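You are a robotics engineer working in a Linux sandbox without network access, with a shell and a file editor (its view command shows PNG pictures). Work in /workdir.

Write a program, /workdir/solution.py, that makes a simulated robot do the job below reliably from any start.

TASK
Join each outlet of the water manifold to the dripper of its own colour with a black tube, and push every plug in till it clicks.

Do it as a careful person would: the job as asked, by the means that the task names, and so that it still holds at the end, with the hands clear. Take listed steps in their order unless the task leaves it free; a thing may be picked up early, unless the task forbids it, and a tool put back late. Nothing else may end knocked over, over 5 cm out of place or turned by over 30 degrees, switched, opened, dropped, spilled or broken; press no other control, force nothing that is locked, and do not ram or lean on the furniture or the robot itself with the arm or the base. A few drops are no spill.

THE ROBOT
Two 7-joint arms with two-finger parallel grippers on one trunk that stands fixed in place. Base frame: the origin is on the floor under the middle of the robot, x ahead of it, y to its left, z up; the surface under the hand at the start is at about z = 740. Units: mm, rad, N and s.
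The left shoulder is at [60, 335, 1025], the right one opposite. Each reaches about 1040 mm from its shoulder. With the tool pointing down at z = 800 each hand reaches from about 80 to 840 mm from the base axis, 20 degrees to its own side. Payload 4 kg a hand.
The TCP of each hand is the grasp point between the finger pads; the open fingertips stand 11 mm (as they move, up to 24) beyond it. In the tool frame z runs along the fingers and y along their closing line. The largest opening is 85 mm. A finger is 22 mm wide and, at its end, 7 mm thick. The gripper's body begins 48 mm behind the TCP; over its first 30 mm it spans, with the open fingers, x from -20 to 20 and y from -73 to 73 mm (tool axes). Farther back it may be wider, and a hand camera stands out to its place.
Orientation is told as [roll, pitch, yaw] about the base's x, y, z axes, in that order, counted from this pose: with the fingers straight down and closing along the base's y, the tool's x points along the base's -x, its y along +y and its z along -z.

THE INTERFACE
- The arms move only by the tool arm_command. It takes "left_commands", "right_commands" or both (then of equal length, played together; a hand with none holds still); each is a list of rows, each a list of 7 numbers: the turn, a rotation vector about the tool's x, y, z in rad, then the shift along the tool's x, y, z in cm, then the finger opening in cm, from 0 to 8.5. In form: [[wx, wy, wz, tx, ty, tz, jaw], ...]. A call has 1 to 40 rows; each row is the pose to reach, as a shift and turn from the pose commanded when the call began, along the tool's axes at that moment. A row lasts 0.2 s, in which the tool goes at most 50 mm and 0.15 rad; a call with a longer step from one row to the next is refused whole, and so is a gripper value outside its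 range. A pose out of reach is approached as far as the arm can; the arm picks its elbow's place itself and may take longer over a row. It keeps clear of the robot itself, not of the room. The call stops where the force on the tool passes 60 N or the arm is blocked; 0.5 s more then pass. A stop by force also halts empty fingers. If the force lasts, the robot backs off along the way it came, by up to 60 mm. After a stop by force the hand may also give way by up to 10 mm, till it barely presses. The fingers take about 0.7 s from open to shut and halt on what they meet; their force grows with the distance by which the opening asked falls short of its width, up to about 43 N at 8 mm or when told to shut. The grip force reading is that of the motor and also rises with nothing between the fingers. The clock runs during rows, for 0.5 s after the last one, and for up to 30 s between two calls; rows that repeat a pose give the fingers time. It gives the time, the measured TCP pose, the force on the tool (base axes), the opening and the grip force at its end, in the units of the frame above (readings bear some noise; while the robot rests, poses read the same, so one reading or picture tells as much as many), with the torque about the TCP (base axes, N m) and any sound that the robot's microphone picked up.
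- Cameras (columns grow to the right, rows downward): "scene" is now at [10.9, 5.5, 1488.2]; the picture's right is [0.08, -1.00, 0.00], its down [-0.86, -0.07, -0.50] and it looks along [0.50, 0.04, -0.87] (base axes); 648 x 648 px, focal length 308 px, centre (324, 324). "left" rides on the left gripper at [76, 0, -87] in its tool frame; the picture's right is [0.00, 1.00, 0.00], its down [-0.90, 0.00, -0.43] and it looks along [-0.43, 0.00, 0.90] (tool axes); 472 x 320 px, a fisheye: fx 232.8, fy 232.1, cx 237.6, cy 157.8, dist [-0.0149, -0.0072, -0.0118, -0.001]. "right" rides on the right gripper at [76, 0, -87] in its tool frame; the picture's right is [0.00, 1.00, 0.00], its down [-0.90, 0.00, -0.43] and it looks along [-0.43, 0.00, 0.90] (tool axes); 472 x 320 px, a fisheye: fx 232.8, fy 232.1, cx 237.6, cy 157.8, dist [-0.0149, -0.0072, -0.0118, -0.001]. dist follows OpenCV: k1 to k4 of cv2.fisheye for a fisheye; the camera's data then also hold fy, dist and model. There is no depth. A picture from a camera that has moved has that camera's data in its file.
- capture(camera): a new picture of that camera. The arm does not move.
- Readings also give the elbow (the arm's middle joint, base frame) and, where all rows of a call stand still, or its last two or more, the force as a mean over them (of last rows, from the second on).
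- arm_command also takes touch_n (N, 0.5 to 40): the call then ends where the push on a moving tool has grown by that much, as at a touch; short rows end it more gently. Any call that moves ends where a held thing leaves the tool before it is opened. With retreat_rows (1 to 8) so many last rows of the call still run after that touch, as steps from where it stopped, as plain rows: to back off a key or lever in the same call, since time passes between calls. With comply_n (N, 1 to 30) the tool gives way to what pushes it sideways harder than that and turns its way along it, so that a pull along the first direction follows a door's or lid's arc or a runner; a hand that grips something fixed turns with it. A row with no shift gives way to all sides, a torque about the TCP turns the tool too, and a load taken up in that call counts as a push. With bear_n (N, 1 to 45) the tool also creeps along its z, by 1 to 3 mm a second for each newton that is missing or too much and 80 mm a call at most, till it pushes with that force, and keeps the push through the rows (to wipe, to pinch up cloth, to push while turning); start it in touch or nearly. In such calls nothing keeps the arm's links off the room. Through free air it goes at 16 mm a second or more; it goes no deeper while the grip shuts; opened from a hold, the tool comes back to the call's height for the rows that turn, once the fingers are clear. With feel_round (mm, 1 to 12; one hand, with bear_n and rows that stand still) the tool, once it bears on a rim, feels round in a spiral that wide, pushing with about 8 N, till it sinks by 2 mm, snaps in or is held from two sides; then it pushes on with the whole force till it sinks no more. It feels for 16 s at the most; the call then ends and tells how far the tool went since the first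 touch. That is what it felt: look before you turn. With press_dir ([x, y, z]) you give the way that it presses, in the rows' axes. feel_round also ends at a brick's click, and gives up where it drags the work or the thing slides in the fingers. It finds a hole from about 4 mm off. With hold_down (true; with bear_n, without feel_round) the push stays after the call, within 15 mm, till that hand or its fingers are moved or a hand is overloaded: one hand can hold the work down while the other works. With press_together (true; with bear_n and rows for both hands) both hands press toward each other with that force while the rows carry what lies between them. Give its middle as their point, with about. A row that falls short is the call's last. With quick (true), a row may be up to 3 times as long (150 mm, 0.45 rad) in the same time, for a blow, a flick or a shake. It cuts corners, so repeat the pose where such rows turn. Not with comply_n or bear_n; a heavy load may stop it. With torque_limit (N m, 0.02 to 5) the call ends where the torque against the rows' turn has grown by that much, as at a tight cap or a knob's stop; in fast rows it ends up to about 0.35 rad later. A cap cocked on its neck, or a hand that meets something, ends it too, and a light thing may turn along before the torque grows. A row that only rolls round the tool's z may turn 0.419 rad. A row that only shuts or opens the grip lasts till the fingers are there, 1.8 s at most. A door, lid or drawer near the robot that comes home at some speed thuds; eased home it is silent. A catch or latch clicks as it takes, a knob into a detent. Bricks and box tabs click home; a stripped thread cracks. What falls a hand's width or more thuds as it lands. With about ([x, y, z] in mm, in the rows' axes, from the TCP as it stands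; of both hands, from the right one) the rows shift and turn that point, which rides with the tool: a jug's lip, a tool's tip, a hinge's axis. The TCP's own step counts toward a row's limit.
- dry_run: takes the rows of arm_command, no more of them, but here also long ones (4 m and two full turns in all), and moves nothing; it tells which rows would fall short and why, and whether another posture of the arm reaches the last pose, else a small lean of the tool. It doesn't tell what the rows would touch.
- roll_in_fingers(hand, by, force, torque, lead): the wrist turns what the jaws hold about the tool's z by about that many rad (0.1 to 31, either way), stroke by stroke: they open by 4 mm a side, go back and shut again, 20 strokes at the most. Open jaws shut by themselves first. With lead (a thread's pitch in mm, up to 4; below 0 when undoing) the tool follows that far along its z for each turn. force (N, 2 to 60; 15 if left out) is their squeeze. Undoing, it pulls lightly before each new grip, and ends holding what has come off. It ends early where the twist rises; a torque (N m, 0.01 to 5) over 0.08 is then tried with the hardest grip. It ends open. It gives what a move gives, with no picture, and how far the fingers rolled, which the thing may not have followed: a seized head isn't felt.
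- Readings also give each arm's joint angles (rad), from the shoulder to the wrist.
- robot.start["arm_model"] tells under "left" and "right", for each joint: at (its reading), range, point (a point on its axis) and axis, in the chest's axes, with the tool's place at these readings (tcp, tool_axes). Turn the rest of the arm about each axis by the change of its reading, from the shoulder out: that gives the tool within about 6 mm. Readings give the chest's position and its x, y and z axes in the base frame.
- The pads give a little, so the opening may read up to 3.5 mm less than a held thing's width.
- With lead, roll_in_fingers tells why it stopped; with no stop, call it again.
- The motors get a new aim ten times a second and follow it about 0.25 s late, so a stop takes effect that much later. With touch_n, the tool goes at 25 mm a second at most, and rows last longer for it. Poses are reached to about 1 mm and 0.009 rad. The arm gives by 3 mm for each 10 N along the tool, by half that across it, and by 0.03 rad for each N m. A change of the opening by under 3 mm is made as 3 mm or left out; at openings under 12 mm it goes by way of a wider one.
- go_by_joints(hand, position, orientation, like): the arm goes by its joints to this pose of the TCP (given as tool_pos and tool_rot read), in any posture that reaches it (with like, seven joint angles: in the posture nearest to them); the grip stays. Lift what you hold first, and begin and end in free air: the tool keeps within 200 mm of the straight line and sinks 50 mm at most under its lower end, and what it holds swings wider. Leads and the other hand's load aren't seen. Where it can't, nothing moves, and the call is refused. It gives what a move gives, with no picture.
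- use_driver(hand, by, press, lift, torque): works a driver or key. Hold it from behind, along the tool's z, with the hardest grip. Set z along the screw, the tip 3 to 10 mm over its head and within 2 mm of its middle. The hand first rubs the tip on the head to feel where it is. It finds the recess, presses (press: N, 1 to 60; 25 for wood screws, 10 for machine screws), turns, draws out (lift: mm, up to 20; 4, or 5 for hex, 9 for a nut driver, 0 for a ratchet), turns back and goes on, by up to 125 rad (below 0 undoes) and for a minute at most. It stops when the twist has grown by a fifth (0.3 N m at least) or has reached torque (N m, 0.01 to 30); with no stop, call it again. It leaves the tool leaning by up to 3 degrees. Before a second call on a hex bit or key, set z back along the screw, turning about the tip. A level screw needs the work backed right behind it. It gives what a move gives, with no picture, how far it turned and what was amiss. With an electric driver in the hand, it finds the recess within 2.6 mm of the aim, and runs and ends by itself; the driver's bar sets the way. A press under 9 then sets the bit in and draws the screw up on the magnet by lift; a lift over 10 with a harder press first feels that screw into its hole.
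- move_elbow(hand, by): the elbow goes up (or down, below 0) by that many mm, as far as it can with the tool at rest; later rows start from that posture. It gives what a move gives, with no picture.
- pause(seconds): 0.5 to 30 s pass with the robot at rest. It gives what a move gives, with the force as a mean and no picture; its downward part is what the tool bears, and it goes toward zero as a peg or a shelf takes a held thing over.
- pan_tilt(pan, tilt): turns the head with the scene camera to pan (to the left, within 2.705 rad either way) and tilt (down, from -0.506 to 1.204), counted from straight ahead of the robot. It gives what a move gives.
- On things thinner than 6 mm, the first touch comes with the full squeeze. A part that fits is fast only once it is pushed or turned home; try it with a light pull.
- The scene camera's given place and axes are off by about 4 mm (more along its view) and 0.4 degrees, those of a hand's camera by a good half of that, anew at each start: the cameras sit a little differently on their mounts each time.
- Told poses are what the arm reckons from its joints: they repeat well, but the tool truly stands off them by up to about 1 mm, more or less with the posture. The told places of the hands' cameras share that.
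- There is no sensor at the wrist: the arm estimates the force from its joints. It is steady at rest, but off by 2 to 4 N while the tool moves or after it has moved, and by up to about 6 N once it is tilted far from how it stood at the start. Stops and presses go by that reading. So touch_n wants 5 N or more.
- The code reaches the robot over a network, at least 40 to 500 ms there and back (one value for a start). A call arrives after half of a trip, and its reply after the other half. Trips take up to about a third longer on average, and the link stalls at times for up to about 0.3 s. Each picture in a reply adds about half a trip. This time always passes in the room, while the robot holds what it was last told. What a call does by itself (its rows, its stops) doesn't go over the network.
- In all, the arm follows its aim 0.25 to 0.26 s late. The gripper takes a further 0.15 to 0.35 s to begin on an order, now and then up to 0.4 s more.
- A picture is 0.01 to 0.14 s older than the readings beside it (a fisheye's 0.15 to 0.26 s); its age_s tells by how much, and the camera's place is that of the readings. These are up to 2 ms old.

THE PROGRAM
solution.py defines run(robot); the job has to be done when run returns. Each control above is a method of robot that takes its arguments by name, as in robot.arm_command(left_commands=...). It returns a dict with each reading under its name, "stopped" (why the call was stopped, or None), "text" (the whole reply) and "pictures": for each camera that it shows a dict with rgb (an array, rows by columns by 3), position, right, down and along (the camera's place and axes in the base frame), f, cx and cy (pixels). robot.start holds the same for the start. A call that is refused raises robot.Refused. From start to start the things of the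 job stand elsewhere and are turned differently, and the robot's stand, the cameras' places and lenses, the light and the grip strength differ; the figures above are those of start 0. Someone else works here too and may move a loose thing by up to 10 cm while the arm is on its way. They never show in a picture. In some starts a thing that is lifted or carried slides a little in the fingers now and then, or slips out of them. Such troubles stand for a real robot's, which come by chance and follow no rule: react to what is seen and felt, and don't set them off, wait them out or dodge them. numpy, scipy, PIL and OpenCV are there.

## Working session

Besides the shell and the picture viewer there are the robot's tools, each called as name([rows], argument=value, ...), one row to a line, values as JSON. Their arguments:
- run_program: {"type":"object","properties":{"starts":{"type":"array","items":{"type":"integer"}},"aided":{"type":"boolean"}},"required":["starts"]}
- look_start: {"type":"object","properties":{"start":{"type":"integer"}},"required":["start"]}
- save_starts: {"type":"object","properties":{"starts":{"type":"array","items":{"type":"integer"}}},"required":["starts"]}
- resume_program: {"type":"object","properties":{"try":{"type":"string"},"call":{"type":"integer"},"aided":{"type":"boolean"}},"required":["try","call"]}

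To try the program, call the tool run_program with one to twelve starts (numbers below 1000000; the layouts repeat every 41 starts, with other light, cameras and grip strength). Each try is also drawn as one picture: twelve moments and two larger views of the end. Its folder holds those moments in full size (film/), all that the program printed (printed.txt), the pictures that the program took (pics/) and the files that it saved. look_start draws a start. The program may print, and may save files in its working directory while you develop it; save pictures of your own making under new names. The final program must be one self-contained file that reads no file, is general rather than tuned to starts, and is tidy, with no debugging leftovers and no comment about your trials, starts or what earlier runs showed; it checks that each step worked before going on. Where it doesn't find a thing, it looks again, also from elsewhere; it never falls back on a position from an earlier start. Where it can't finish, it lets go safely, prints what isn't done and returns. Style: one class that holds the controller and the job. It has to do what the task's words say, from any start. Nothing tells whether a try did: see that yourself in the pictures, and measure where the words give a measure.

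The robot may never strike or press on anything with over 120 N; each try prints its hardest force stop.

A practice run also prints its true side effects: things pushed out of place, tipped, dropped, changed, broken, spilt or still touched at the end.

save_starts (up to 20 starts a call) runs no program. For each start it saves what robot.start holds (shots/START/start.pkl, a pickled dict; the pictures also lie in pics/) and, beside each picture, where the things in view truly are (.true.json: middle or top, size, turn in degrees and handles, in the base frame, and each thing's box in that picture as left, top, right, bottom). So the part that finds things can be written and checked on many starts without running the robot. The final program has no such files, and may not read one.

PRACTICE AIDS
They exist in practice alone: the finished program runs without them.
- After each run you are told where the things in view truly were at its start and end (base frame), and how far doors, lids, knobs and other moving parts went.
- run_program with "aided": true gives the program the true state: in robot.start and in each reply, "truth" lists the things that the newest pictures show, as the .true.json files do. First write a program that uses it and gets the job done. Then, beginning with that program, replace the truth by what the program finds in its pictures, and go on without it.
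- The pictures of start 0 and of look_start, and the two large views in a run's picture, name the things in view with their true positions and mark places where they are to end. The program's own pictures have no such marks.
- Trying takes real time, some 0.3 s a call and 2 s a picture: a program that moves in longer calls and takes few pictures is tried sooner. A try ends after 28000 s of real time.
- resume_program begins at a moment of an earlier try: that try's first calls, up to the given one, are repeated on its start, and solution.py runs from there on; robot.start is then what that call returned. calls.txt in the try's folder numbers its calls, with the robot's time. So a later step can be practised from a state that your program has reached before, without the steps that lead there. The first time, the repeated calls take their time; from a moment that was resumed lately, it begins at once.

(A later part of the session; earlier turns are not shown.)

```bash
cd /workdir && sed -n 1,420p job.py
```

```text
OTHER = {"left": "right", "right": "left"}
CLEAR_Z = 920.0
HANG_Z = 1140.0
GAP = 30.0
SEATED = 11.0
CALIBRATION_VIEWS = ((140, 150, 960, 0, 0, 0), (30, 115, 885, 0, -0.2, 0), (70, 170, 900, -0.35, 0, 1.2))
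SURVEY_VIEWS = ((140, 150, 960), (140, 380, 960), (60, 130, 930), (190, 130, 900))
SPAN = 305.0
PATIENCE = 6000.0
FEET = 152.0
UNHOOKING = ((160, 200), (70, 240), (70, 400))
COMBING = ((35, 25), (150, 420))
LAYING_PATH = ((0.15, 260), (0.45, 170), (0.75, 80), (0.9, 40), (1.0, 25))
POSTURE = [-0.45, 0.33, -0.8, 1.75, 0.25, 1.3, 1.95]
GRASPED = np.array([-5.0, 0.0, 18.7])
GAUGING = ((0.35, np.pi / 2), (0.35, 2.0), (0.1, 2.0), (0.5, 1.3))
SLANTS = (0, -0.12, 0.12, -0.24, 0.24)
GIVE = np.array([0.15, 0.25])


def reaches(hand, pose):
    wrist = pose[:3] - 310 * frame(pose)[:, 2]
    return 258 < np.linalg.norm(wrist - [60, 335 * SIDE[hand], 1025]) < 715


def at_height(pose, z):
    return np.array([*pose[:2], z, *pose[3:]], float)


def shifted(pose, by):
    return pose + np.r_[by, 0, 0, 0]


def leaning_back(hand, pose):
    """The pose in which a hand that has laid a tube makes room over it for the other hand."""
    return pose + [0, 20 * SIDE[hand], -20, 0, 0.8, 0]


class Job:
    def __init__(self, robot):
        self.robot = robot
        self.state = robot.start
        self.sounds = []
        self.aim = {hand: np.zeros(6) for hand in SIDE}
        self.jaw = {hand: 85.0 for hand in SIDE}
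        self.lean = {hand: 0.0 for hand in SIDE}
        self.middle = {hand: GRASPED for hand in SIDE}
        self.place = self.ahead = self.holes = self.mounts = self.edge = self.pair = None
        self.pairs = []
        self.seated = set()
        self.unclicked = set()
        self.bad_hold = set()
        self.failures = []
        self.lying = []
        self.curl = 0.0
        self.layings = 0

    def log(self, *a):  #D
        print(f"{self.state['time']:6.1f}", *[np.round(x, 2).tolist() if isinstance(x, (np.ndarray, float, np.floating)) else x for x in a], file=open("log.txt", "a"))  #D

    def truth(self, what, hand):  #D
        if "truth" not in self.robot.start: return  #D
        T = [t for t in self.robot.capture(camera=hand)["truth"] if t["name"] == "tube plug"]  #D
        p = self.pose(hand)  #D
        t = min(T, key=lambda t: np.linalg.norm(np.array(t["centre"]) - p[:3]))  #D
        self.log("  TRUTH", what, hand, frame(p).T @ (np.array(t["centre"]) - p[:3]), t["centre"][2], "tilt", t["tilt"], p[3:5])  #D

    # Controller

    def note(self, reply):
        self.state = reply
        if reply.get("heard"): self.log("heard", reply["heard"])  #D
        if reply["time"] > self.robot.start["time"] + 2400: raise SystemExit("time cap")  #D
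        self.sounds.append(str(reply.get("heard") or ""))

    def heard(self, sound, since):
        return any(sound in sounds for sounds in self.sounds[since:])

    def capture(self, camera):
        reply = self.robot.capture(camera=camera)
        self.sounds.append(str(reply.get("heard") or ""))
        return reply["pictures"][camera]

    def view(self, hand):
        return remount(self.capture(hand), self.mounts[hand])

    def pose(self, hand):
        """The measured [x, y, z, roll, pitch, yaw] of a hand, its yaw counted on through whole turns."""
        yaw, roll, pitch = Rotation.from_euler("xyz", self.state[hand + "_tool_rot"]).as_euler("ZXY")
        last = self.aim[hand][5]
        return np.array([*self.state[hand + "_tool_pos"], roll, pitch, last + wrap(yaw - last)])

    def row(self, hand, pose):
        back = frame(self.aim[hand]).T
        turn = Rotation.from_matrix(back @ frame(pose)).as_rotvec()
        return [*map(float, turn), *map(float, back @ (pose - self.aim[hand])[:3] / 10), self.jaw[hand] / 10]

    def move(self, paths, step=40.0, loaded=False, **guard):
        """Takes the hands through their poses together; tells whether they went all the way.

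        A loaded hand is sprung back from its aim, so it goes on from that aim and isn't expected to arrive.
        """
        if not loaded:
            self.aim.update({hand: self.pose(hand) for hand in paths})
        tracks = {hand: [self.aim[hand]] for hand in paths}
        for leg in range(max(map(len, paths.values()))):
            ways = {hand: np.array(path[min(leg, len(path) - 1)], float) - tracks[hand][-1] for hand, path in paths.items()}
            rows = int(max(max(np.linalg.norm(way[:3]) / step, np.abs(way[3:]).sum() / 0.14) for way in ways.values())) + 1
            for hand, track in tracks.items():
                track += list(track[-1] + np.outer(np.arange(1, rows + 1) / rows, ways[hand]))
        tracks = {hand: track[1:] + track[-1:] for hand, track in tracks.items()}
        for first in range(0, len(tracks[next(iter(paths))]), 22):
            parts = {hand: track[first:first + 22] for hand, track in tracks.items()}
            commands = {hand + "_commands": [self.row(hand, pose) for pose in part] for hand, part in parts.items()}
            self.note(self.robot.arm_command(**commands, **guard))
            self.aim.update({hand: part[-1] for hand, part in parts.items()})
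            errors = np.abs([self.pose(hand) - self.aim[hand] for hand in paths])
            if self.state["stopped"] or (not loaded and (errors[:, :3].max() > 12 or errors[:, 3:].max() > 0.1)):
                for h in paths: self.log("  short", h, self.aim[h], self.pose(h) - self.aim[h], str(self.state["stopped"])[:75], self.state[h + "_wrist_force"], self.state[h + "_joint angles"])  #D
                self.aim.update({hand: self.pose(hand) for hand in paths})
                return False
        return True

    def grip(self, hand, opening):
        self.jaw[hand] = opening
        self.note(self.robot.arm_command(**{hand + "_commands": [self.row(hand, self.aim[hand])]}))

    def holds(self, hand):
        return self.jaw[hand] == 0 and 12 < self.state[hand + "_opening"] < 18

    def over(self, hand, goal):
        """The way to a goal that passes above the tubes and the manifold."""
        here = self.pose(hand)
        return [at_height(here, max(here[2], CLEAR_Z)), at_height(goal, max(goal[2], CLEAR_Z)), goal]

    def aside(self, hand, y):
        """The way that takes an empty hand clear of the other one, which is to work at y."""
        side = SIDE[hand]
        return self.over(hand, np.array([420, side * max(300, side * y + 300), 980, 0, 0, side * np.pi / 2]))

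    def reposture(self, hand, goal):
        """Raises a hand and takes it to a goal, with the arm in the posture that leaves the wrist room to turn."""
        self.move({hand: [at_height(self.pose(hand), max(self.pose(hand)[2], 1000))]})
        try:
            self.note(self.robot.go_by_joints(hand=hand, position=goal[:3].tolist(), orientation=goal[3:].tolist(), like=POSTURE))
            self.aim[hand] = goal
        except self.robot.Refused:
            self.log("refused home", hand)  #D
            self.move({hand: [goal]})
        self.log("home", hand, self.pose(hand), self.state[hand + "_joint angles"])  #D

    def home(self, hands, x=420.0, y=300.0):
        for hand in hands:
            self.reposture(hand, np.array([x, y * SIDE[hand], 1020, 0, 0, 0.8 * SIDE[hand]]))

    def twisted(self, hand):
        return np.abs(np.subtract(self.state[hand + "_joint angles"], POSTURE)[:3]).max() > 1.5

    def at(self, back, left, z):
        return np.array([*self.place[:2], z]) - back * heading(self.place[2]) + left * heading(self.place[2] + np.pi / 2)

    # Looking

    def locate(self):
        """Finds the sockets, the table's edge and the pairs of equal colour."""
        for x, y, tilt in ((420, 300, 0.95), (380, 420, 0.85), (350, 450, 1.1)):
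            self.home(SIDE, x, y)
            self.note(self.robot.pan_tilt(pan=0, tilt=tilt))
            self.place = rough_place(remount(self.capture("scene"), np.zeros(6)))
            if self.place is None:
                continue
            pictures = self.socket_pictures()
            self.place, self.mounts, sightings, good = calibrate(pictures, self.place)
            self.log("place", self.place, good.sum(), [len(s) for s in sightings])  #D
            if good.sum() >= 20:
                views = [remount(picture, self.mounts[hand]) for hand, picture in pictures]
                self.holes, self.ahead = lattice(self.place), heading(self.place[2])
                self.edge = np.mean([table_edge(view, self.place) for view in views[:2]])
                self.plan(list(match_colours(views, sightings, self.place)))
                return True
        return False

    def socket_pictures(self):
        pictures = []
        for back, out, z, roll, pitch, yaw in CALIBRATION_VIEWS:
            self.move({hand: [[*self.at(back, out * side, z), roll * side, pitch, self.place[2] + yaw * side]]
                       for hand, side in SIDE.items()})
            pictures += [(hand, self.capture(hand)) for hand in SIDE]
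        return pictures

    def plan(self, drippers):
        """Orders the pairs so that an outlet is plugged before a tube hangs over it from the dripper above."""
        columns = list(range(COLUMNS))[::1 if self.place[1] < 0 else -1]
        column = columns[0]
        while columns:
            column = column if column in columns else columns[0]
            columns.remove(column)
            outlet = drippers.index(column)
            self.pairs.append(dict(zip(SIDE, sorted([(0, outlet), (1, column)], key=lambda socket: socket[1]))))
            column = outlet
        self.log("edge", self.edge, "pairs", [list(p.values()) for p in self.pairs])  #D

    def survey(self, back, out, z):
        self.home(filter(self.twisted, SIDE))
        self.jaw = {hand: 85.0 for hand in SIDE}
        goals = {hand: self.at(back, out * side, z) for hand, side in SIDE.items()}
        self.move({hand: self.over(hand, np.r_[goal, 0, 0, SIDE[hand] * np.clip((abs(goal[1]) - 250) / 250, 0, 0.8)])
                   for hand, goal in goals.items()})
        return [self.view(hand) for hand in SIDE]

    def table_in(self, view):
        return (self.edge, view["eye"][1] - 270), (self.place[0] - 22, view["eye"][1] + 270)

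    def plugs_in(self, view):
        return find_plugs(view, *self.table_in(view), 1.25)

    # Getting a tube into both hands

    def setbacks(self, spot):
        return sum(apart(spot, other) < 25 for other in self.failures)

    def under(self, pair, spot, margin):
        """Tells whether the tube of a pair hangs over a spot once it is fitted."""
        low, high = sorted(self.holes[socket][1] for socket in pair.values())
        return low - margin < spot[1] < high + margin and spot[0] > self.place[0] - 170

    def covered(self, spot):
        return any(self.under(pair, spot, 60) for pair in self.pairs if pair not in self.open_pairs())

    def priority(self, plug):
        """Lower is better: a plug that lies free, but where a fitted tube will soon cover it."""
        spot = plug["pose"]
        turns_left = next((turn for turn, pair in enumerate(self.open_pairs()) if self.under(pair, spot, 45)), 3)
        return (min(turns_left, 3) + min(plug["crowd"], 150) / 25 + 8 * (1 - plug["match"]) + abs(spot[1]) / 1000
                + 4 * self.setbacks(spot))

    def slants(self, hand):
        """The pitches at which to take a plug; first come those with which the hand gets it to its socket."""
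        return sorted(SLANTS, key=lambda pitch: sum(self.roll_for(hand, pitch + spare) is None for spare in (0, 0.1)))

    def grasp_pose(self, hand, plug):
        """Fingertips just above the table and just behind the plug's middle; the camera is on the tube's side."""
        yaw = SIDE[hand] * ((SIDE[hand] * plug[2] + 0.2) % (2 * np.pi) - 0.2)
        for pitch in self.slants(hand):
            pose = np.array([plug[0], plug[1], PLUG_Z, 0, pitch, yaw])
            pose = shifted(pose, GRASPED[0] * heading(yaw) - (GRASPED[2] + 11 * abs(pitch)) * frame(pose)[:, 2])
            if reaches(hand, pose):
                return pose
        return None

    def pick(self, hand, plug):
        """Takes a lying plug, after a close look at it."""
        grasp = self.grasp_pose(hand, plug)
        self.jaw[hand] = GAP
        if grasp is None or not self.move({hand: self.over(hand, shifted(grasp, [0, 0, 60] + 20 * heading(plug[2])))}):
            return False
        again = [seen["pose"] for seen in find_plugs(self.view(hand), plug[:2] - 25, plug[:2] + 25, 1.0)
                 if apart(seen["pose"], plug) < 12 and abs(wrap(seen["pose"][2] - plug[2])) < 0.4]
        self.log("pick", hand, plug, [np.round(a - plug, 2).tolist() for a in again])  #D
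        grasp = self.grasp_pose(hand, again[0]) if again else None
        if grasp is None:
            return False
        self.close_on(hand, grasp, 3)
        if not self.holds(hand):
            self.grip(hand, GAP)
            self.move({hand: [at_height(grasp, CLEAR_Z)]})
            return False
        self.lean[hand] = grasp[4]
        self.middle[hand] = frame(grasp).T @ (np.r_[again[0][:2], PLUG_Z] - self.pose(hand)[:3]) * [1, 0, 1]
        return True

    def close_on(self, hand, grasp, leeway):
        """Lowers the fingers to the table and shuts them, unless they land on something higher than leeway."""
        self.move({hand: [shifted(grasp, [0, 0, 25])]})
        self.move({hand: [grasp]}, step=5, touch_n=8)
        if self.pose(hand)[2] < grasp[2] + leeway:
            self.grip(hand, 0)
        self.log("  grasp", self.pose(hand) - grasp, self.state[hand + "_opening"], self.state[hand + "_wrist_force"])  #D

    def nearer_hand(self, spot):
        """The hand to work at a spot; the other one is taken out of its way."""
        hand = "left" if spot[1] > 0 else "right"
        self.move({OTHER[hand]: self.aside(OTHER[hand], spot[1])})
        return hand

    def take_tube(self):
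        """Takes one plug of a loose tube, or parts the tubes where none can be taken; tells whether any was seen."""
        views, self.lying = [], []
        for place in SURVEY_VIEWS:
            views += self.survey(*place)
            self.lying = distinct(self.lying + [plug for view in views[-2:] for plug in self.plugs_in(view)])
            if any(not self.setbacks(plug["pose"]) for plug in self.lying):
                break
        self.log("survey", [(*np.round(p["pose"][:2]).astype(int).tolist(), round(float(self.priority(p)), 1)) for p in self.lying])  #D
        if not self.lying:
            strand = self.free_strand(views, self.at(150, 0, TABLE))
            if strand is not None:
                self.take_by_tube(strand, 24.0)
            return strand is not None
        plug = min(self.lying, key=self.priority)["pose"]
        self.failures.append(plug)
        if self.setbacks(plug) % 2:
            self.take_by_plug(plug)
        else:
            strand = self.free_strand(views, plug) if self.setbacks(plug) % 4 else None
            self.take_by_tube(*((plug - 28 * heading(plug[2]), 12.0) if strand is None else (strand, 24.0)))
        return True

    def take_by_plug(self, plug):
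        hand = self.nearer_hand(plug)
        if self.pick(hand, plug):
            across = [(other["pose"] - plug)[:2] @ heading(plug[2] + np.pi / 2)[:2] for other in self.lying
                      if 25 < apart(other["pose"], plug) < 60]
            self.curl, self.layings = -SIDE[hand] * 30.0 * np.sign(sum(np.sign(across))), 0
            if self.draw_out(hand):
                self.failures.pop()
            elif self.holds(hand):
                self.bad_hold.add(hand)

    def free_strand(self, views, spot):
        """A stretch of a loose tube near a spot that has room for the fingers."""
        strands = [strand - [0, 0, np.pi * (strand[1] <= 0)] for view in views for strand in find_strands(view, *self.table_in(view))
                   if strand[0] > self.edge + 15 and not self.covered(strand)]
        strand = min(strands, key=lambda strand: abs(apart(strand, spot) - 70) + 100 * self.setbacks(strand), default=None)
        if strand is not None:
            self.failures.append(strand)
        return strand

    def take_by_tube(self, strand, opening):
        """Lifts a tube by a stretch of it and lays it out, so that the other hand can take a plug of it."""
        self.log("spread", strand, opening)  #D
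        hand = self.nearer_hand(strand)
        pinch = self.grasp_pose(hand, strand)
        self.jaw[hand], self.curl, self.layings = opening, 0.0, 2
        if pinch is not None and self.move({hand: self.over(hand, shifted(pinch, [0, 0, 25]))}):
            self.close_on(hand, shifted(pinch, [0, 0, -2.2]), 8)
        if self.jaw[hand] == 0 and self.state[hand + "_opening"] > 1 and self.draw_out(hand):
            self.hand_over(hand)
        self.capture("scene")  #D
        self.layings = 0
        self.put_down(hand)

    def hanging(self, hand, y):
        return np.array([self.edge + 110, y, HANG_Z, 0, 0, SIDE[hand] * np.pi / 2])

    def draw_out(self, hand):
        """Draws the held tube out from among the others till it hangs; one that is hooked goes round the manifold's foot."""
        side, start = SIDE[hand], self.pose(hand)
        foot = self.place[1] + np.copysign(FEET, start[1] - self.place[1])
        first = np.copysign(1, start[1] + (self.place[0] - start[0]) * np.tan(start[5]) - foot)
        for way in (0, first, -first):
            if way:
                self.log("hooked", way)  #D
                self.capture("scene")  #D
                self.move({OTHER[hand]: self.aside(OTHER[hand], foot + way * 400)})
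                self.move({hand: [[self.place[0] - back, foot + way * out, 790, 0, 0, side * np.pi - way * np.pi / 2]
                                  for back, out in UNHOOKING]}, touch_n=12)
                self.capture("scene")  #D
            here = self.pose(hand)
            front = np.array([min(here[0], max(self.edge + 40, 330)), here[1], max(here[2], 840), 0, 0, here[5]])
            if self.move({hand: [shifted(here, [0, 0, 35]), front, self.hanging(hand, here[1])]}, touch_n=10):
                return True
            if not self.state["stopped"] or self.state[hand + "_opening"] < 1:
                return self.pose(hand)[2] > CLEAR_Z and self.state[hand + "_opening"] > 1
        return False

    def laying_path(self, hand, spot):
        """The way of a hand that lowers a hanging tube and lays it along the table's edge, its far plug at spot."""
        side, x = SIDE[hand], np.clip(spot[0] - self.curl, self.edge + 45, self.place[0] - 80)
        path = [np.array([x, spot[1] + side * out * SPAN, 785 + up, 0, 0, side * np.pi / 2]) for out, up in LAYING_PATH]
        return [at_height(path[0], HANG_Z), *path]

    def laying_spot(self, hand, view):
        side = SIDE[hand]
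        xs, ys = np.arange(self.edge - 20, self.place[0] - 30, 2.0), np.arange(-400, 400, 2.0)
        room = np.minimum(room_map(view, xs, ys), xs[:, None] - self.edge)

        def merit(spot):
            track = room[np.searchsorted(xs, spot[0]), np.abs(ys - spot[1] + side * 15) < 50]
            path = self.laying_path(hand, spot)
            return (min(track.min(), 70) + track.mean() / 10 - abs(spot[1]) / 25 - 25 * self.setbacks(spot)
                    - 25 * self.covered(path[-1]) - 10 * (not reaches(hand, leaning_back(hand, path[-1])))
                    - 100 * sum(not reaches(hand, pose) for pose in path))

        spot = max((np.array([self.edge + inward, side * y]) for inward in range(55, 130, 10)
                    for y in range(-220, 160, 10)), key=merit)
        self.log("spot", spot, merit(spot), "curl", self.curl)  #D
        return spot

    def lay_out(self, hand):
        """Lays the hanging tube out on a free part of the table, and has the other hand look down at its far end."""
        side, other = SIDE[hand], OTHER[hand]
        self.jaw[other] = 85.0
        if (not self.move({hand: [self.hanging(hand, side * y) for y in (max(side * self.pose(hand)[1], 0), 330)]}, step=30)
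                or self.twisted(hand)):
            self.reposture(hand, self.hanging(hand, side * 330))
        self.home(filter(self.twisted, [other]))
        if not self.move({other: self.over(other, np.array([self.place[0] - 140, -side * 70, 960, 0, 0, 0]))}):
            return False
        view = self.view(other)
        spot = self.laying_spot(hand, view)
        self.lying += self.plugs_in(view)
        self.failures.append(spot)
        lookout = np.array([self.place[0] - 140, spot[1] - side * 50, 960, 0, 0, -side * 0.2])
        return (self.move({other: self.over(other, lookout - side * np.array([0, 270, 0, 0, 0, 0.7]))})
                and self.move({hand: self.laying_path(hand, spot)}, step=25) and self.move({other: [lookout]}))

    def far_plug(self, hand, shortest):
        """The plug at the far end of the laid tube, if it is seen at least that far from the hand."""
        here = self.pose(hand)

        def doubt(plug):
            span, yaw = apart(plug["pose"], here), plug["pose"][2]
            lay_there = any(apart(old["pose"], plug["pose"]) < 6 and abs(wrap(old["pose"][2] - yaw)) < 0.2 for old in self.lying)
            return (abs(span - SPAN) / 200 + abs(wrap(yaw + here[5])) / 2 + 8 * (1 - plug["match"])
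                    + 4 * (lay_there or not shortest < span < 370))

        self.capture("scene")  #D
        plugs = self.plugs_in(self.view(OTHER[hand]))
        self.log("landed", [(np.round(p["pose"], 2).tolist(), round(apart(p["pose"], here)), p["crowd"], round(float(doubt(p)), 1)) for p in plugs if apart(p["pose"], here) < 380])  #D
```

```bash
cd /workdir && sed -n 420,740p job.py
```

```text
        self.log("landed", [(np.round(p["pose"], 2).tolist(), round(apart(p["pose"], here)), p["crowd"], round(float(doubt(p)), 1)) for p in plugs if apart(p["pose"], here) < 380])  #D
        return min((plug for plug in plugs if doubt(plug) < 4), key=doubt, default=None)

    def hand_over(self, hand):
        """Lays the hanging tube out and has the other hand take its far plug; tells whether it got that."""
        side, other = SIDE[hand], OTHER[hand]
        if not self.lay_out(hand):
            return False
        plug = self.far_plug(hand, 235)
        if (plug is None and self.move({hand: [leaning_back(hand, self.pose(hand))]})
                and self.move({other: [shifted(self.pose(other), [0, side * 130, 0])]})):
            plug = self.far_plug(hand, 150)
        if plug is None:
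            self.curl = -70.0 if self.curl > -35 else 0.0
        else:
            self.curl = plug["pose"][0] - self.pose(hand)[0]
            if plug["crowd"] < 50 * self.layings and self.pick(other, plug["pose"]):
                return True
        self.move({other: self.aside(other, self.pose(hand)[1] - side * 100)})
        return False

    def take_other_end(self, hand):
        """Gets the held tube's far plug into the other hand; a tube that lies too curled for that is combed."""
        self.layings += 1
        if self.layings > 6 or not (self.pose(hand)[2] > HANG_Z - 20 or self.draw_out(hand)):
            self.bad_hold.add(hand)
            return
        if self.layings in (3, 5):
            self.comb(hand)
        if self.holds(hand) and self.hand_over(hand):
            if self.joined(hand):
                self.failures.pop()
            elif self.holds(hand):
                self.bad_hold.add(OTHER[hand])

    def comb(self, hand):
        """Straightens the hanging tube by drawing it taut through the other hand's nearly shut fingers."""
        side, other = SIDE[hand], OTHER[hand]
        x, z = max(self.edge + 110, 400), HANG_Z + 40
        hold = np.array([x, side * self.middle[hand][2], z, 0, self.lean[hand] - np.pi / 2, side * 1.5 * np.pi])
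        fork = np.array([x, side * 5, z - 28, 0, np.pi / 2, -side * np.pi / 2])
        ready = [np.array([x, side * 150, z, 0, 0, hold[5]]), np.array([x, -side * 250, fork[2], 0, 0, fork[5]])]
        strokes = [np.array([0, -side * inward, up]) / 2 for inward, up in COMBING]
        self.jaw[other], self.curl = 16.0, 0.0
        self.log("comb")  #D
        if (self.move({hand: [ready[0]], other: [at_height(self.pose(other), 1000), ready[1]]})
                and self.move({hand: [hold], other: [shifted(fork, [0, -side * 150, 0])]})
                and self.move({other: [shifted(fork, [0, -side * 45, 0])]})
                and self.move({other: [fork]}, step=5, touch_n=10)):
            self.grip(other, 7)
            self.capture("scene"); self.capture(other)  #D
            self.move({hand: [shifted(hold, stroke) for stroke in strokes],
                       other: [shifted(fork, -stroke) for stroke in strokes]}, step=5, touch_n=18)
            self.log("  combed", self.state[other + "_wrist_force"], self.state[other + "_opening"], self.state[hand + "_opening"], self.pose(hand) - self.pose(other))  #D
            self.capture("scene"); self.capture(other)  #D
            self.move({hand: [shifted(hold, strokes[0])], other: [shifted(fork, -strokes[0])]}, step=15)
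            self.grip(other, 16)
        self.move({other: [shifted(self.pose(other), [0, -side * 180, 0])]}, touch_n=10)
        self.capture("scene")  #D
        self.move({hand: [ready[0]], other: [ready[1]]})

    def joined(self, hand):
        """Tells whether both hands have the same tube, by drawing it gently taut."""
        side, other = SIDE[hand], OTHER[hand]
        here, there = self.pose(hand), self.pose(other)
        slack, near, far = ([here[0], here[1] - side * span, CLEAR_Z, 0, 0, -side * np.pi / 2] for span in (270, 300, 420))
        if not self.move({hand: [here, at_height(here, 880), [*here[:2], CLEAR_Z, 0, 0, here[5]]],
                          other: [shifted(there, [0, 0, 30]), [here[0], here[1] - side * 280, 880, 0, 0, there[5]], near]}):
            return False
        taut = not self.move({other: [far]}, step=4, touch_n=6)
        self.log("  taut", taut, abs(self.pose(other)[1] - self.pose(hand)[1]), self.state[other + "_wrist_force"], self.state[hand + "_wrist_force"])  #D
        self.move({other: [slack]})
        return taut

    def put_down(self, hand):
        """Lowers what the hand has to the table and lets it go; a tube that nothing else holds goes beside the manifold."""
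        self.log("put down", hand, self.pose(hand), self.state[hand + "_opening"])  #D
        if self.jaw[hand] == 0 and self.state[hand + "_opening"] > 1:
            if self.holds(OTHER[hand]):
                self.move({each: [np.r_[self.edge + 110, self.pose(each)[1], max(self.pose(each)[2], 800), self.pose(each)[3:]]]
                           for each in SIDE})
                path = [at_height(self.pose(hand), 785)]
            else:
                bay = np.r_[self.at(90, SIDE[hand] * 330, 785), 0, 0, SIDE[hand] * np.pi / 2]
                path = [np.r_[self.edge + 110, bay[1], 830, bay[3:]], bay]
            self.move({hand: path}, touch_n=10)
        self.grip(hand, GAP)
        self.move({hand: [at_height(self.pose(hand), CLEAR_Z)]})
        self.bad_hold.discard(hand)

    # Plugging

    def socket(self, hand):
        return self.holes[self.pair[hand]]

    def holding(self, hand, tip, roll, lean, turn=0.0):
        """The pose that has the held plug level and its tip at a point; the hand leans and turns outward by roll and turn."""
        pose = np.array([*tip, -SIDE[hand] * roll, lean, self.place[2] + SIDE[hand] * turn])
        return shifted(pose, -frame(pose) @ (self.middle[hand] + PLUG_PARTS[-1][1] * plug_axes(lean)[0]))

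    def roll_for(self, hand, lean):
        """How far the hand has to lean outward to push a plug into its socket; None if it can't with the plug held so."""
        rolls = np.arange(0, 0.73, 0.04) if self.pair[hand][0] else np.arange(0.2, 0.66 - 2 * max(lean, 0), 0.04)
        deep = self.socket(hand) + 38 * self.ahead + [0, 0, 10]
        return next((roll for roll in rolls if -0.45 < lean < 0.25 and reaches(hand, self.holding(hand, deep, roll, lean))), None)

    def at_socket(self, hand, depth):
        """The hand's pose that has its plug's tip that deep in its socket."""
        roll = self.roll_for(hand, self.lean[hand])
        return self.holding(hand, self.socket(hand) + depth * self.ahead, 0.6 if roll is None else roll, self.lean[hand])

    def depth(self, hand):
        return (self.pose(hand) - self.at_socket(hand, 0))[:3] @ self.ahead

    def gauge(self, hands):
        """Looks at how the plugs sit in the fingers; of several views the lightest pixels show them on the bare table."""
        if len(hands) == 2:
            centre, out = np.mean([self.socket(hand)[1] for hand in hands]), 130
        else:
            centre, out = self.socket(OTHER[hands[0]])[1], 190
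            self.move({OTHER[hands[0]]: self.aside(OTHER[hands[0]], centre + SIDE[hands[0]] * out)})
        lightest = {hand: 0 for hand in hands}
        for count, (pitch, yaw) in enumerate(GAUGING):
            self.move({hand: [[self.place[0] - 140, centre + SIDE[hand] * out, CLEAR_Z - 20, 0, pitch, SIDE[hand] * yaw]] for hand in hands})
            for hand in list(filter(self.holds, lightest)):
                view, axes = self.view(hand), frame(self.pose(hand))
                lightest[hand] = np.maximum(lightest[hand], view["rgb"])
                view.update(rgb=lightest[hand], eye=(view["eye"] - self.pose(hand)[:3]) @ axes, axes=view["axes"] @ axes)
                middle, rise, misfit = held_plug(view, self.middle[hand])
                self.log("  gauge", hand, middle, rise, misfit); self.truth("gauged", hand)  #D
                if misfit < (25 if count < 2 else 45):
                    self.middle[hand], self.lean[hand] = middle, rise
                    del lightest[hand]
            if not any(map(self.holds, lightest)):
                return

    def line_up(self, hand, depth):
        """Brings the hand to where its plug's tip is depth into the socket; the other hand carries the far plug along."""
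        side, other = SIDE[hand], OTHER[hand]
        goal = self.at_socket(hand, depth)
        paths = {hand: [at_height(goal, CLEAR_Z)]}
        if self.holds(other):
            beside = self.at(30, self.socket(hand)[1] - self.place[1] - side * 205, CLEAR_Z - 20)
            paths[other] = [self.holding(other, beside, 0.35, self.lean[other], 0.3)]
        elif not self.move({other: self.aside(other, goal[1])}):
            return False
        self.log("line up", hand, self.pair[hand], goal)  #D
        return (self.move(paths) and self.move({hand: [shifted(goal, [0, 0, 45])]}, step=25)
                and self.move({hand: [goal]}, step=5, touch_n=10))

    def bear(self, hand, force, **options):
        """Presses toward the socket with a force, or pulls where that is below zero."""
        way = frame(self.aim[hand]).T @ self.ahead * np.sign(force)
        self.note(self.robot.arm_command(**{hand + "_commands": [self.row(hand, self.aim[hand])] * 8},
                                         bear_n=abs(force), press_dir=way.tolist(), **options))
        self.aim[hand] = self.pose(hand)
        self.log("  feel", force, self.pose(hand) - self.at_socket(hand, 0), self.state[hand + "_wrist_force"], self.state["stopped"])  #D

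    def press(self, hand, mouth):
        """Pushes the plug ever harder from its pose at the hole's mouth, keeping it straight; tells whether it clicked."""
        trim, since = np.zeros(6), len(self.sounds)
        for depth in range(3, 50, 4):
            self.move({hand: [shifted(mouth, depth * self.ahead) + trim]}, step=3, loaded=True)
            error = self.pose(hand) - mouth
            self.log("  push", depth, error, self.state[hand + "_wrist_force"], self.state[hand + "_opening"])  #D
            if self.heard("snap", since) or not self.holds(hand) or not depth / 6 - 3 < error[:3] @ self.ahead < SEATED + 4:
                break
            trim += np.r_[0, GIVE * self.state[hand + "_wrist_force"][1:] - 0.5 * error[1:3], -0.7 * error[3:]]
        else:
            self.bear(hand, 45)
            self.bear(hand, 2)
        return self.heard("snap", since)

    def pull(self, hand, force):
        """Pulls at the plug; tells whether the hand came away from the socket."""
        self.bear(hand, -force)
        return self.depth(hand) < -2

    def insert(self, hand, feeling):
        """Pushes the lined-up plug home, gripping it afresh where it sticks part way; tells whether it is in."""
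        aside = np.zeros(6)
        if feeling:
            self.bear(hand, 14, feel_round=7)
            aside[1:3] = (self.pose(hand) - self.at_socket(hand, 0))[1:3]
        for _ in range(4):
            if self.press(hand, self.at_socket(hand, 0) + aside):
                return True
            if self.pull(hand, 10) or not self.holds(hand):
                return False
            depth = min(self.depth(hand), 6.5) - 1
            self.grip(hand, 24)
            self.middle[hand], self.lean[hand] = GRASPED, self.slants(hand)[0]
            self.move({hand: [self.at_socket(hand, depth) + aside]}, step=3)
            self.grip(hand, 0)
        if self.pull(hand, 45):
            return False
        self.unclicked.add(self.pair[hand])
        return True

    def plug_in(self, hands):
        """Pushes the first hand's plug in till it clicks and lets go of it; a hold that doesn't allow that is marked as bad."""
        hand = hands[0]
        for attempt in range(3):
            self.gauge(hands)
            unfit = [each for each in hands if not self.holds(each)] or [
                each for each in hands if self.roll_for(each, self.lean[each]) is None]
            if unfit:
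                self.bad_hold.add(unfit[0])
                return
            if self.line_up(hand, -8) and all(map(self.holds, hands)) and self.insert(hand, attempt > 0):
                self.seated.add(self.pair[hand])
                self.let_go(hand)
                self.capture("scene")  #D
                return
            self.capture(hand); self.capture("scene")  #D
            self.back_off(hand)
        self.bad_hold.add(hand)

    def back_off(self, hand):
        self.move({hand: [shifted(self.pose(hand), -15 * self.ahead)]}, step=4, loaded=True)
        self.move({hand: [at_height(self.pose(hand), CLEAR_Z)]})

    def let_go(self, hand):
        """Takes the load off a seated plug, opens the fingers and draws them away."""
        self.move({hand: [self.pose(hand)]}, step=5, loaded=True)
        self.grip(hand, GAP)
        clear = shifted(self.pose(hand), -35 * frame(self.pose(hand))[:, 2])
        self.move({hand: [clear, at_height(shifted(clear, -20 * self.ahead), CLEAR_Z + 30)]})

    def unplug(self, hand):
        """Takes a seated plug out again, to get at a tube whose other plug was lost or is badly held."""
        self.log("unplug", hand, self.pair[hand])  #D
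        self.jaw[hand], self.middle[hand] = GAP, GRASPED
        self.lean[hand] = self.slants(hand)[0]
        since = len(self.sounds)
        if self.line_up(hand, SEATED):
            self.grip(hand, 0)
        if self.holds(hand) and self.pull(hand, 45) and self.holds(hand):
            del self.sounds[since:]
            self.seated.discard(self.pair[hand])
            self.unclicked.discard(self.pair[hand])
            self.layings = 0
            self.back_off(hand)
        else:
            self.let_go(hand)

    def connect(self, pair):
        """Joins two sockets, {hand: socket}; each round does the next step from how things stand."""
        self.pair = pair
        for _ in range(24):
            seated = [hand for hand in SIDE if pair[hand] in self.seated]
            held = [hand for hand in SIDE if self.holds(hand) and hand not in self.bad_hold]
            spoilt = [hand for hand in SIDE if self.jaw[hand] == 0 and hand not in held]
            self.log("state", seated, held, spoilt)  #D
            if len(seated) == 2 or self.state["time"] > PATIENCE:
                return len(seated) == 2
            if len(seated) + len(held) == 2:
                self.plug_in(sorted(held, key=pair.get))
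            elif spoilt and not (seated and self.holds(spoilt[0])):
                self.put_down(spoilt[0])
            elif seated:
                self.unplug(seated[0])
            elif held:
                self.take_other_end(held[0])
            elif not self.take_tube():
                return False
        return False

    def free_hands(self):
        for hand in SIDE:
            if self.jaw[hand] == 0:
                self.put_down(hand)
        self.jaw = {hand: 85.0 for hand in SIDE}
        self.home(SIDE)

    def inspect(self):
        """Strikes the sockets that are seen to be open from the seated ones."""
        self.free_hands()
        sightings = []
        for out in (60, 150, 240):
            self.move({hand: self.over(hand, np.r_[self.at(150, left, 960), 0, 0, self.place[2]])
                       for hand, left in zip(SIDE, (out, out - 300))})
            sightings += [socket for hand in SIDE for socket in find_holes(self.view(hand), self.place, 2)]
        self.log("open", sorted(sightings))  #D
        self.seated -= {socket for socket in sightings if sightings.count(socket) > 1}

    def open_pairs(self):
        return [pair for pair in self.pairs if not self.seated.issuperset(pair.values())]

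    def work(self):
        if not self.locate():
            return
        for _ in range(3):
            since = len(self.sounds)
            for pair in self.open_pairs():
                if not self.connect(pair):
                    self.free_hands()
            if self.heard("pop", since):
                self.inspect()

    def run(self):
        for step in (self.work, self.free_hands):
            try:
                step()
            except self.robot.Refused as reason:
                print("The robot refused a move:", reason)
        self.capture("scene")  #D
        if not self.pairs:
            print("Not done: the manifold wasn't found.")
        for pair in self.open_pairs():
            outlet, dripper = (column + 1 for _, column in sorted(pair.values()))
            print(f"Not done: outlet {outlet} isn't joined to dripper {dripper}, counted from the left.")
        for row, column in self.unclicked:
            print(f"Not done: the plug in {('outlet', 'dripper')[row]} {column + 1} from the left didn't click.")
        print("time", self.state["time"], "seated", len(self.seated))  #D


def run(robot):
    Job(robot).run()
```

```bash
cd /workdir && cat core.py
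```

```text
import itertools

import cv2
import numpy as np
from scipy.optimize import least_squares, linear_sum_assignment
from scipy.spatial.transform import Rotation

SIDE = {"left": 1, "right": -1}
TABLE = 740.0
DOWN = np.diag([-1.0, 1.0, -1.0])
COLUMNS = 6
SPACING = 76.0
SETBACK = (0.0, 70.0)
HEIGHT = (34.0, 104.0)
PLUG_Z = TABLE + 7.0
PLUG_PARTS = ((-30.0, -20.5, 2.3, 2.3), (-20.5, -12.5, 3.2, 4.5), (-12.5, 9.5, 7.6, 7.6), (9.5, 20.5, 2.7, 2.7))


def frame(pose):
    return Rotation.from_euler("ZXY", [pose[5], pose[3], pose[4]]).as_matrix() @ DOWN


def heading(yaw):
    return np.array([np.cos(yaw), np.sin(yaw), 0.0])


def wrap(angle):
    return (angle + np.pi) % (2 * np.pi) - np.pi


def remount(picture, error):
    axes = np.array([picture["right"], picture["down"], picture["along"]])
    return dict(picture, eye=picture["position"] + error[:3] @ axes,
                axes=Rotation.from_rotvec(error[3:]).as_matrix() @ axes)


def project(view, points):
    q = (np.asarray(points, float) - view["eye"]) @ view["axes"].T
    if "dist" in view:
        radius = np.hypot(q[..., 0], q[..., 1]) + 1e-9
        angle = np.minimum(np.arctan2(radius, q[..., 2]), 1.4)
        scale = angle * np.polyval([*view["dist"][::-1], 1.0], angle ** 2) / radius
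    else:
        scale = 1 / np.maximum(q[..., 2], 1.0)
    return q[..., :2] * scale[..., None] * [view["f"], view.get("fy", view["f"])] + [view["cx"], view["cy"]]


def grid(origin, first, second, along_first, along_second):
    return (np.asarray(origin, float) + along_first[:, None, None] * np.asarray(first, float)
            + along_second[None, :, None] * np.asarray(second, float))


def sample(view, image, points, outside=0):
    pixels = project(view, points).astype(np.float32)
    return cv2.remap(image, pixels[..., 0], pixels[..., 1], cv2.INTER_LINEAR, borderValue=outside)


def lattice(place):
    """Hole centres [row, column] of the fixture at (x, y, yaw); row 0 are the outlets, column 0 is leftmost."""
    across = ((COLUMNS - 1) / 2 - np.arange(COLUMNS))[:, None] * SPACING * heading(place[2] + np.pi / 2)
    return np.array([[place[0], place[1], TABLE + up] + back * heading(place[2]) + across
                     for back, up in zip(SETBACK, HEIGHT)])


def coloured_spots(rgb):
    """Pixels of the small patches whose colour stands out most from their surroundings."""
    chroma = cv2.cvtColor(rgb.astype(np.float32) / 255, cv2.COLOR_RGB2Lab)[..., 1:].copy()
    contrast = np.linalg.norm(cv2.GaussianBlur(chroma, (0, 0), 2) - cv2.GaussianBlur(chroma, (0, 0), 5), axis=2)
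    rows, columns = np.nonzero((contrast == cv2.dilate(contrast, np.ones((11, 11)))) & (contrast > 8))
    best = np.argsort(-contrast[rows, columns])[:30]
    return np.c_[columns[best], rows[best]].astype(float)


def rough_place(view):
    spots = coloured_spots(view["rgb"])
    if len(spots) < 7:
        return None
    rays = np.c_[(spots - [view["cx"], view["cy"]]) / view["f"], np.ones(len(spots))] @ view["axes"]
    level = view["eye"] + rays * ((TABLE + HEIGHT[0] - view["eye"][2]) / rays[:, 2:])

    def misses(place):
        cubes = lattice(place).reshape(-1, 3) + 10 * heading(place[2]) + [0, 0, 4]
        offsets = project(view, cubes)[:, None] - spots
        nearest = np.linalg.norm(offsets, axis=2).argmin(1)
        return offsets[np.arange(len(cubes)), nearest]

    def misfit(place):
        return np.minimum(np.linalg.norm(misses(place), axis=1), 4).sum()

    guesses = []
    for (i, a), (j, b) in itertools.permutations(enumerate(level), 2):
        steps = round(np.linalg.norm(a - b) / SPACING)
        yaw = wrap(np.arctan2(a[1] - b[1], a[0] - b[0]) - np.pi / 2)
        if 2 <= steps < COLUMNS and abs(np.linalg.norm(a - b) - steps * SPACING) < 10 and abs(yaw) < 0.8:
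            for column in range(COLUMNS - steps):
                middle = a - ((COLUMNS - 1) / 2 - column) * SPACING * heading(yaw + np.pi / 2) - 8 * heading(yaw)
                guesses.append([middle[0], middle[1], yaw])
    if not guesses:
        return None
    place = least_squares(lambda p: misses(p).ravel(), min(guesses, key=misfit), loss="cauchy",
                          x_scale=[1, 1, 0.01]).x
    return place if (np.linalg.norm(misses(place), axis=1) < 3).sum() >= 8 else None


def face_patch(view, hole, yaw, half):
    """The picture laid on the socket's face, at 0.5 mm a pixel, and the points it was taken at."""
    steps = np.arange(-half, half + 0.25, 0.5)
    points = grid(hole, [0, 0, 1], heading(yaw + np.pi / 2), steps, steps)
    return sample(view, view["rgb"].astype(np.float32), points), points


def hole_response(view, hole, yaw, reach):
    """How much each spot within reach of the expected one looks like a dark hole in a plain face."""
    patch, points = face_patch(view, hole, yaw, reach + 8)
    light = patch.max(2)
    v, u = np.mgrid[-16:17, -16:17].reshape(2, -1) / 2
    radius = np.hypot(u, v)
    inside = radius <= 8
    shading = np.linalg.qr(np.c_[inside, u * inside, v * inside])[0]
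    shape = np.clip(radius - 3, 0, 1.5) * inside
    shape -= shading @ (shading.T @ shape)

    def correlate(image, kernel):
        return cv2.filter2D(image.astype(float), -1, kernel.reshape(33, 33))[16:-16, 16:-16]

    spread = correlate(light ** 2, inside * 1.0) - sum(correlate(light, base) ** 2 for base in shading.T)
    score = correlate(light, shape / np.linalg.norm(shape)) / np.sqrt(np.maximum(spread, 0) + 9 * inside.sum())
    return score, points[16:-16, 16:-16]


def faces_camera(view, hole, yaw):
    sight = view["eye"] - hole
    u, v = project(view, hole)
    return 30 < u < 442 and 15 < v < 300 and -sight @ heading(yaw) > 0.4 * np.linalg.norm(sight)


def find_holes(view, place, reach):
    """Pixels of the open holes, by (row, column); all are sought together first, then each by itself."""
    holes = lattice(place)
    maps = {key: hole_response(view, holes[key], place[2], reach) for key in np.ndindex(holes.shape[:2])
            if faces_camera(view, holes[key], place[2])}
    found = {}
    for key, (score, points) in maps.items():
        together = sum(cv2.dilate(np.maximum(other, 0) ** 3, np.ones((5, 5)))
                       for (row, _), (other, _) in maps.items() if row == key[0])
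        shift = points[np.unravel_index(together.argmax(), score.shape)]
        score = np.where(np.linalg.norm(points - shift, axis=2) < 4, score, 0)
        if score.max() > 0.7:
            weight = np.maximum(score - 0.85 * score.max(), 0)
            found[key] = project(view, np.tensordot(weight, points) / weight.sum())
    return found


def calibrate(pictures, place):
    """Fits the fixture's place and the hand cameras' mounting errors to the holes in (hand, picture) pairs."""
    prior = np.tile([2.0, 2.0, 3.0, 0.005, 0.005, 0.005], 2)

    def mounts(x):
        return dict(zip(SIDE, x[3:].reshape(2, 6)))

    def residuals(x):
        holes, out = lattice(x), [x[3:] / prior]
        for (hand, picture), found in zip(pictures, sightings):
            view = remount(picture, mounts(x)[hand])
            out += [(project(view, holes[key]) - pixel) / 0.5 for key, pixel in found.items()]
        return np.concatenate(out)

    def sight(x, reach):
        return [find_holes(remount(picture, mounts(x)[hand]), x, reach) for hand, picture in pictures]

    guesses = [np.r_[place + [ahead, 0, 0], np.zeros(12)] for ahead in (0, -12, 12, -24, 24, -36, 36)]
    x = max(guesses, key=lambda guess: sum(map(len, sight(guess, 16))))
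    for reach in (16, 4):
        sightings = sight(x, reach)
        x = least_squares(residuals, x, loss="cauchy", f_scale=2.0, x_scale=np.r_[1, 1, 0.005, prior]).x
    good = np.linalg.norm(residuals(x)[12:].reshape(-1, 2), axis=1) < 3
    return x[:3], mounts(x), sightings, good


def match_colours(views, sightings, place):
    """For each outlet's column, the column of the dripper whose face has the same colour."""
    holes = lattice(place)
    tints = np.zeros(holes.shape)
    for key in np.ndindex(holes.shape[:2]):
        faces = []
        for view in [view for view, found in zip(views, sightings) if key in found] or views:
            patch, points = face_patch(view, holes[key], place[2], 8)
            colour = np.median(patch[np.linalg.norm(points - holes[key], axis=2) > 5.5], axis=0) + 1
            faces.append(colour / np.linalg.norm(colour))
        tints[key] = np.median(faces, axis=0)
    return linear_sum_assignment(np.linalg.norm(tints[0][:, None] - tints[1], axis=2) ** 2)[1]


def table_edge(view, place):
    """The x at which the table ends in front of the manifold, or at which the view of it ends."""
    xs, ys = np.arange(place[0] - 150, place[0] - 450, -2.0), view["eye"][1] + np.arange(-200, 201.0, 4)
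    points = grid([0, 0, TABLE], [1, 0, 0], [0, 1, 0], xs, ys)
    colour = np.log(sample(view, view["rgb"].astype(np.float32), points) + 5)
    step = np.median(np.linalg.norm(colour[3:] - colour[:-3], axis=2), axis=1)
    beyond = (step > max(0.1, 3 * np.median(step))) | (project(view, points[3:, len(ys) // 2])[:, 1] < 2)
    return xs[2 + np.argmax(beyond)] if beyond.any() else xs[-1]


def shade_map(view, xs, ys):
    """Top view at the height of a lying plug: brightness as a share of the bare table's, and where it is seen."""
    points = grid([0, 0, PLUG_Z], [1, 0, 0], [0, 1, 0], xs, ys)
    light = sample(view, view["rgb"].astype(np.float32).mean(2), points)
    u, v = np.moveaxis(project(view, points), 2, 0)
    size = int(34 / (xs[1] - xs[0])) | 1
    smooth = cv2.GaussianBlur(light, (0, 0), 2 / (xs[1] - xs[0]))
    bare = cv2.GaussianBlur(cv2.morphologyEx(smooth, cv2.MORPH_CLOSE, np.ones((size, size), np.uint8)), (0, 0), size / 8)
    return light / (bare + 1), (np.hypot(u - 236, v - 160) < 225) & (v > 1) & (v < 200)


def plug_cover(place, shape):
    """Share of each cell of a picture that a plug covers; place takes its (along, across, up) to (column, row)."""
    canvas = np.zeros((4 * shape[0], 4 * shape[1]), np.uint8)
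    angle = np.linspace(0, 2 * np.pi, 24, endpoint=False)
    ring = np.c_[0 * angle, np.cos(angle), np.sin(angle)]
    for start, end, start_radius, end_radius in PLUG_PARTS:
        pixels = place(np.r_[ring * start_radius + [start, 0, 0], ring * end_radius + [end, 0, 0]])
        cv2.fillConvexPoly(canvas, cv2.convexHull(np.round((4 * pixels + 1.5) * 16).astype(np.int32)), 255, shift=4)
    return cv2.resize(canvas.astype(np.float32) / 255, shape[::-1], interpolation=cv2.INTER_AREA)


def plug_outline(along, across, slant=(0.0, 0.0)):
    """The top view of a lying plug, seen along a line that leans by slant from the vertical."""
    flatten = np.array([[0, 1], [1, 0], slant[::-1]])
    return plug_cover(lambda rims: (rims @ flatten - [across[0], along[0]]) / (along[1] - along[0]), (len(along), len(across)))


def refine(misfit, guess, scale, **options):
    """Least squares, with differences wide enough to reach across pixels."""
    steps = least_squares(lambda s: misfit(guess + (s - 10) * scale), np.full(len(guess), 10.0), diff_step=0.04, **options).x
    return guess + (steps - 10) * scale


def darkness(shade):
    return np.clip((0.92 - shade) / 0.3, 0, 1)


def plug_candidates(dark, cell):
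    """(row, column, yaw) of the cells of a top view that look most like a plug's middle."""
    steps = np.arange(-round(28 / cell), round(28 / cell) + 1) * cell
    outline = plug_outline(steps, steps)
    near = cv2.dilate(outline, np.ones((int(9 / cell) | 1,) * 2, np.uint8)) * (steps[:, None] > -24)
    scores = []
    yaws = np.radians(np.arange(0, 360, 10))
    for yaw in yaws:
        turn = cv2.getRotationMatrix2D((len(steps) // 2,) * 2, np.degrees(yaw), 1)
        shape, weight = (cv2.warpAffine(image.astype(np.float32), turn, outline.shape) for image in (outline, near))
        weight /= weight.sum()
        shape -= (shape * weight).sum()
        shape /= np.sqrt((shape ** 2 * weight).sum())
        spread = cv2.filter2D(dark ** 2, -1, weight) - cv2.filter2D(dark, -1, weight) ** 2
        scores.append(cv2.filter2D(dark, -1, shape * weight) / np.sqrt(np.maximum(spread, 0) + 0.01))
    best = np.max(scores, axis=0)
    peaks = (best == cv2.dilate(best, np.ones((int(14 / cell) | 1,) * 2, np.uint8))) & (best > 0.5)
    return [(row, column, yaws[np.argmax([score[row, column] for score in scores])])
            for row, column in zip(*np.nonzero(peaks))]


def plug_patch(shade, xs, ys, pose, along, across):
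    points = grid([pose[0], pose[1], 0], heading(pose[2]), heading(pose[2] + np.pi / 2), along, across)
    cells = ((points[..., :2] - [xs[0], ys[0]]) / (xs[1] - xs[0])).astype(np.float32)
    return cv2.remap(shade, cells[..., 1], cells[..., 0], cv2.INTER_LINEAR, borderMode=cv2.BORDER_REPLICATE)


def fit_plug(view, shade, xs, ys, guess):
    """Refines a plug's (x, y, yaw of its tip) by its outline, and rates it.

    match: how well the outline fits; paler: how much lighter it is than its tube; crowd: mm^2 of tube at its flanks.
    """
    along, across = np.arange(-25, 27.0), np.arange(-25, 26.0)
    sight = np.array([guess[0], guess[1], PLUG_Z]) - view["eye"]
    slant = [sight @ heading(guess[2] + turn) / -sight[2] for turn in (0, np.pi / 2)]
    outline = cv2.GaussianBlur(plug_outline(along, across, slant), (0, 0), 0.7)
    weight = cv2.dilate(outline, np.ones((7, 7), np.uint8))

    def misfit(pose):
        return (weight * (darkness(plug_patch(shade, xs, ys, pose, along, across)) - outline)).ravel()

    pose = refine(misfit, guess, [1, 1, 0.06], loss="soft_l1", f_scale=0.3, max_nfev=20)
    patch = plug_patch(shade, xs, ys, pose, along, across)
    body = patch[np.ix_(np.abs(along + 1.5) < 8, np.abs(across) < 5)]
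    tube = plug_patch(shade, xs, ys, pose, np.arange(-32, -23.0), np.arange(-4, 5.0)).min(1)
    flanks = (np.abs(along[:, None] + 5) < 15) & (np.abs(across) < 24) & (cv2.dilate(outline, np.ones((5, 5))) < 0.1)
    return {"pose": pose, "match": 1 - (misfit(pose) ** 2).sum() / (outline ** 2).sum(),
            "paler": np.percentile(body, 25) - np.median(tube), "crowd": float((patch[flanks] < 0.5).sum())}


def apart(first, second):
    return np.hypot(first[0] - second[0], first[1] - second[1])


def distinct(plugs):
    kept = []
    for plug in sorted(plugs, key=lambda plug: -plug["match"]):
        if all(apart(plug["pose"], other["pose"]) > 14 for other in kept):
            kept.append(plug)
    return kept


def find_plugs(view, low, high, cell):
    """Plugs that lie on the table between the corners low and high."""
    xs, ys = (np.arange(a - 40, b + 40, cell) for a, b in zip(low, high))
    shade, seen = shade_map(view, xs, ys)
    plugs = []
    for row, column, yaw in plug_candidates(darkness(shade), cell):
        if seen[row, column] and low[0] < xs[row] < high[0] and low[1] < ys[column] < high[1]:
            guesses = ([xs[row], ys[column], yaw], [xs[row] - 3 * np.cos(yaw), ys[column] - 3 * np.sin(yaw), yaw + np.pi])
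            plug = max((fit_plug(view, shade, xs, ys, np.array(guess)) for guess in guesses), key=lambda fit: fit["match"])
            if plug["match"] > 0.86 or (plug["match"] > 0.7 and plug["paler"] > 0.15):
                plugs.append(plug)
    return distinct(plugs)


def plug_axes(rise):
    """A held plug's along, across and up in the tool's frame, where its tip rises by that angle."""
    return np.array([[-np.cos(rise), 0, -np.sin(rise)], [0, 1, 0], [np.sin(rise), 0, -np.cos(rise)]])


def held_plug(view, middle):
    """How a plug sits in the fingers: its middle, the angle by which its tip rises, and the misfit of that.

    The view is given in the tool's frame and has the bare table behind the plug; middle is where that was last known.
    """
    corner = np.round(project(view, middle)).astype(int) - [8, 38]
    light = view["rgb"][corner[1]:corner[1] + 76, corner[0]:corner[0] + 17].mean(2)
    bare = np.interp(np.arange(76), [15, 56], [np.percentile(light[:15], 90), np.percentile(light[56:], 90)])
    dark = darkness(light / (bare[:, None] + 1))
    slide = np.cross(middle - view["eye"], [0, 1, 0]) / np.linalg.norm(middle - view["eye"])

    def misfit(x):
        centre = middle + x[0] * slide + [0, x[1], 0]
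        cover = plug_cover(lambda rims: project(view, rims @ plug_axes(x[2]) + centre) - corner, dark.shape)
        return (dark - cv2.GaussianBlur(cover, (0, 0), 0.7)).ravel()

    guesses = np.array(list(itertools.product(range(-6, 7), [0], np.arange(-0.7, 0.75, 0.1))))
    x = refine(misfit, min(guesses, key=lambda guess: (misfit(guess) ** 2).sum()), [1, 1, 0.1])
    return middle + x[0] * slide, x[2], (misfit(x) ** 2).sum()


def find_strands(view, low, high):
    """(x, y, yaw) of the places between the corners where a tube lies with room for a finger on either side."""
    xs, ys = (np.arange(a, b, 1.25) for a, b in zip(low, high))
    shade, seen = shade_map(view, xs, ys)
    dark = ((shade < 0.65) | ~seen).astype(np.float32)
    steps = np.arange(-24, 25) * 1.25
    strands = []
    for yaw in np.radians(np.arange(0, 180, 12)):
        along, across = (np.abs(steps[:, None] * np.cos(turn) + steps * np.sin(turn)) for turn in (yaw, yaw + np.pi / 2))
        line, flanks = (cv2.filter2D(dark, -1, mask / mask.sum(), borderType=cv2.BORDER_REPLICATE)
                        for mask in ((along < 14) & (across < 1.3), (along < 14) & (np.abs(across - 14) < 8)))
        strands += [np.array([xs[row], ys[column], yaw]) for row, column in zip(*np.nonzero((line > 0.9) & (flanks < 0.01)))]
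    return strands


def room_map(view, xs, ys):
    """For each cell of the table, the distance to the nearest thing or unseen spot."""
    shade, seen = shade_map(view, xs, ys)
    clear = (cv2.GaussianBlur(shade, (0, 0), 0.7) > 0.7) & seen
    return cv2.distanceTransform(clear.astype(np.uint8), cv2.DIST_L2, 5) * (xs[1] - xs[0])
```

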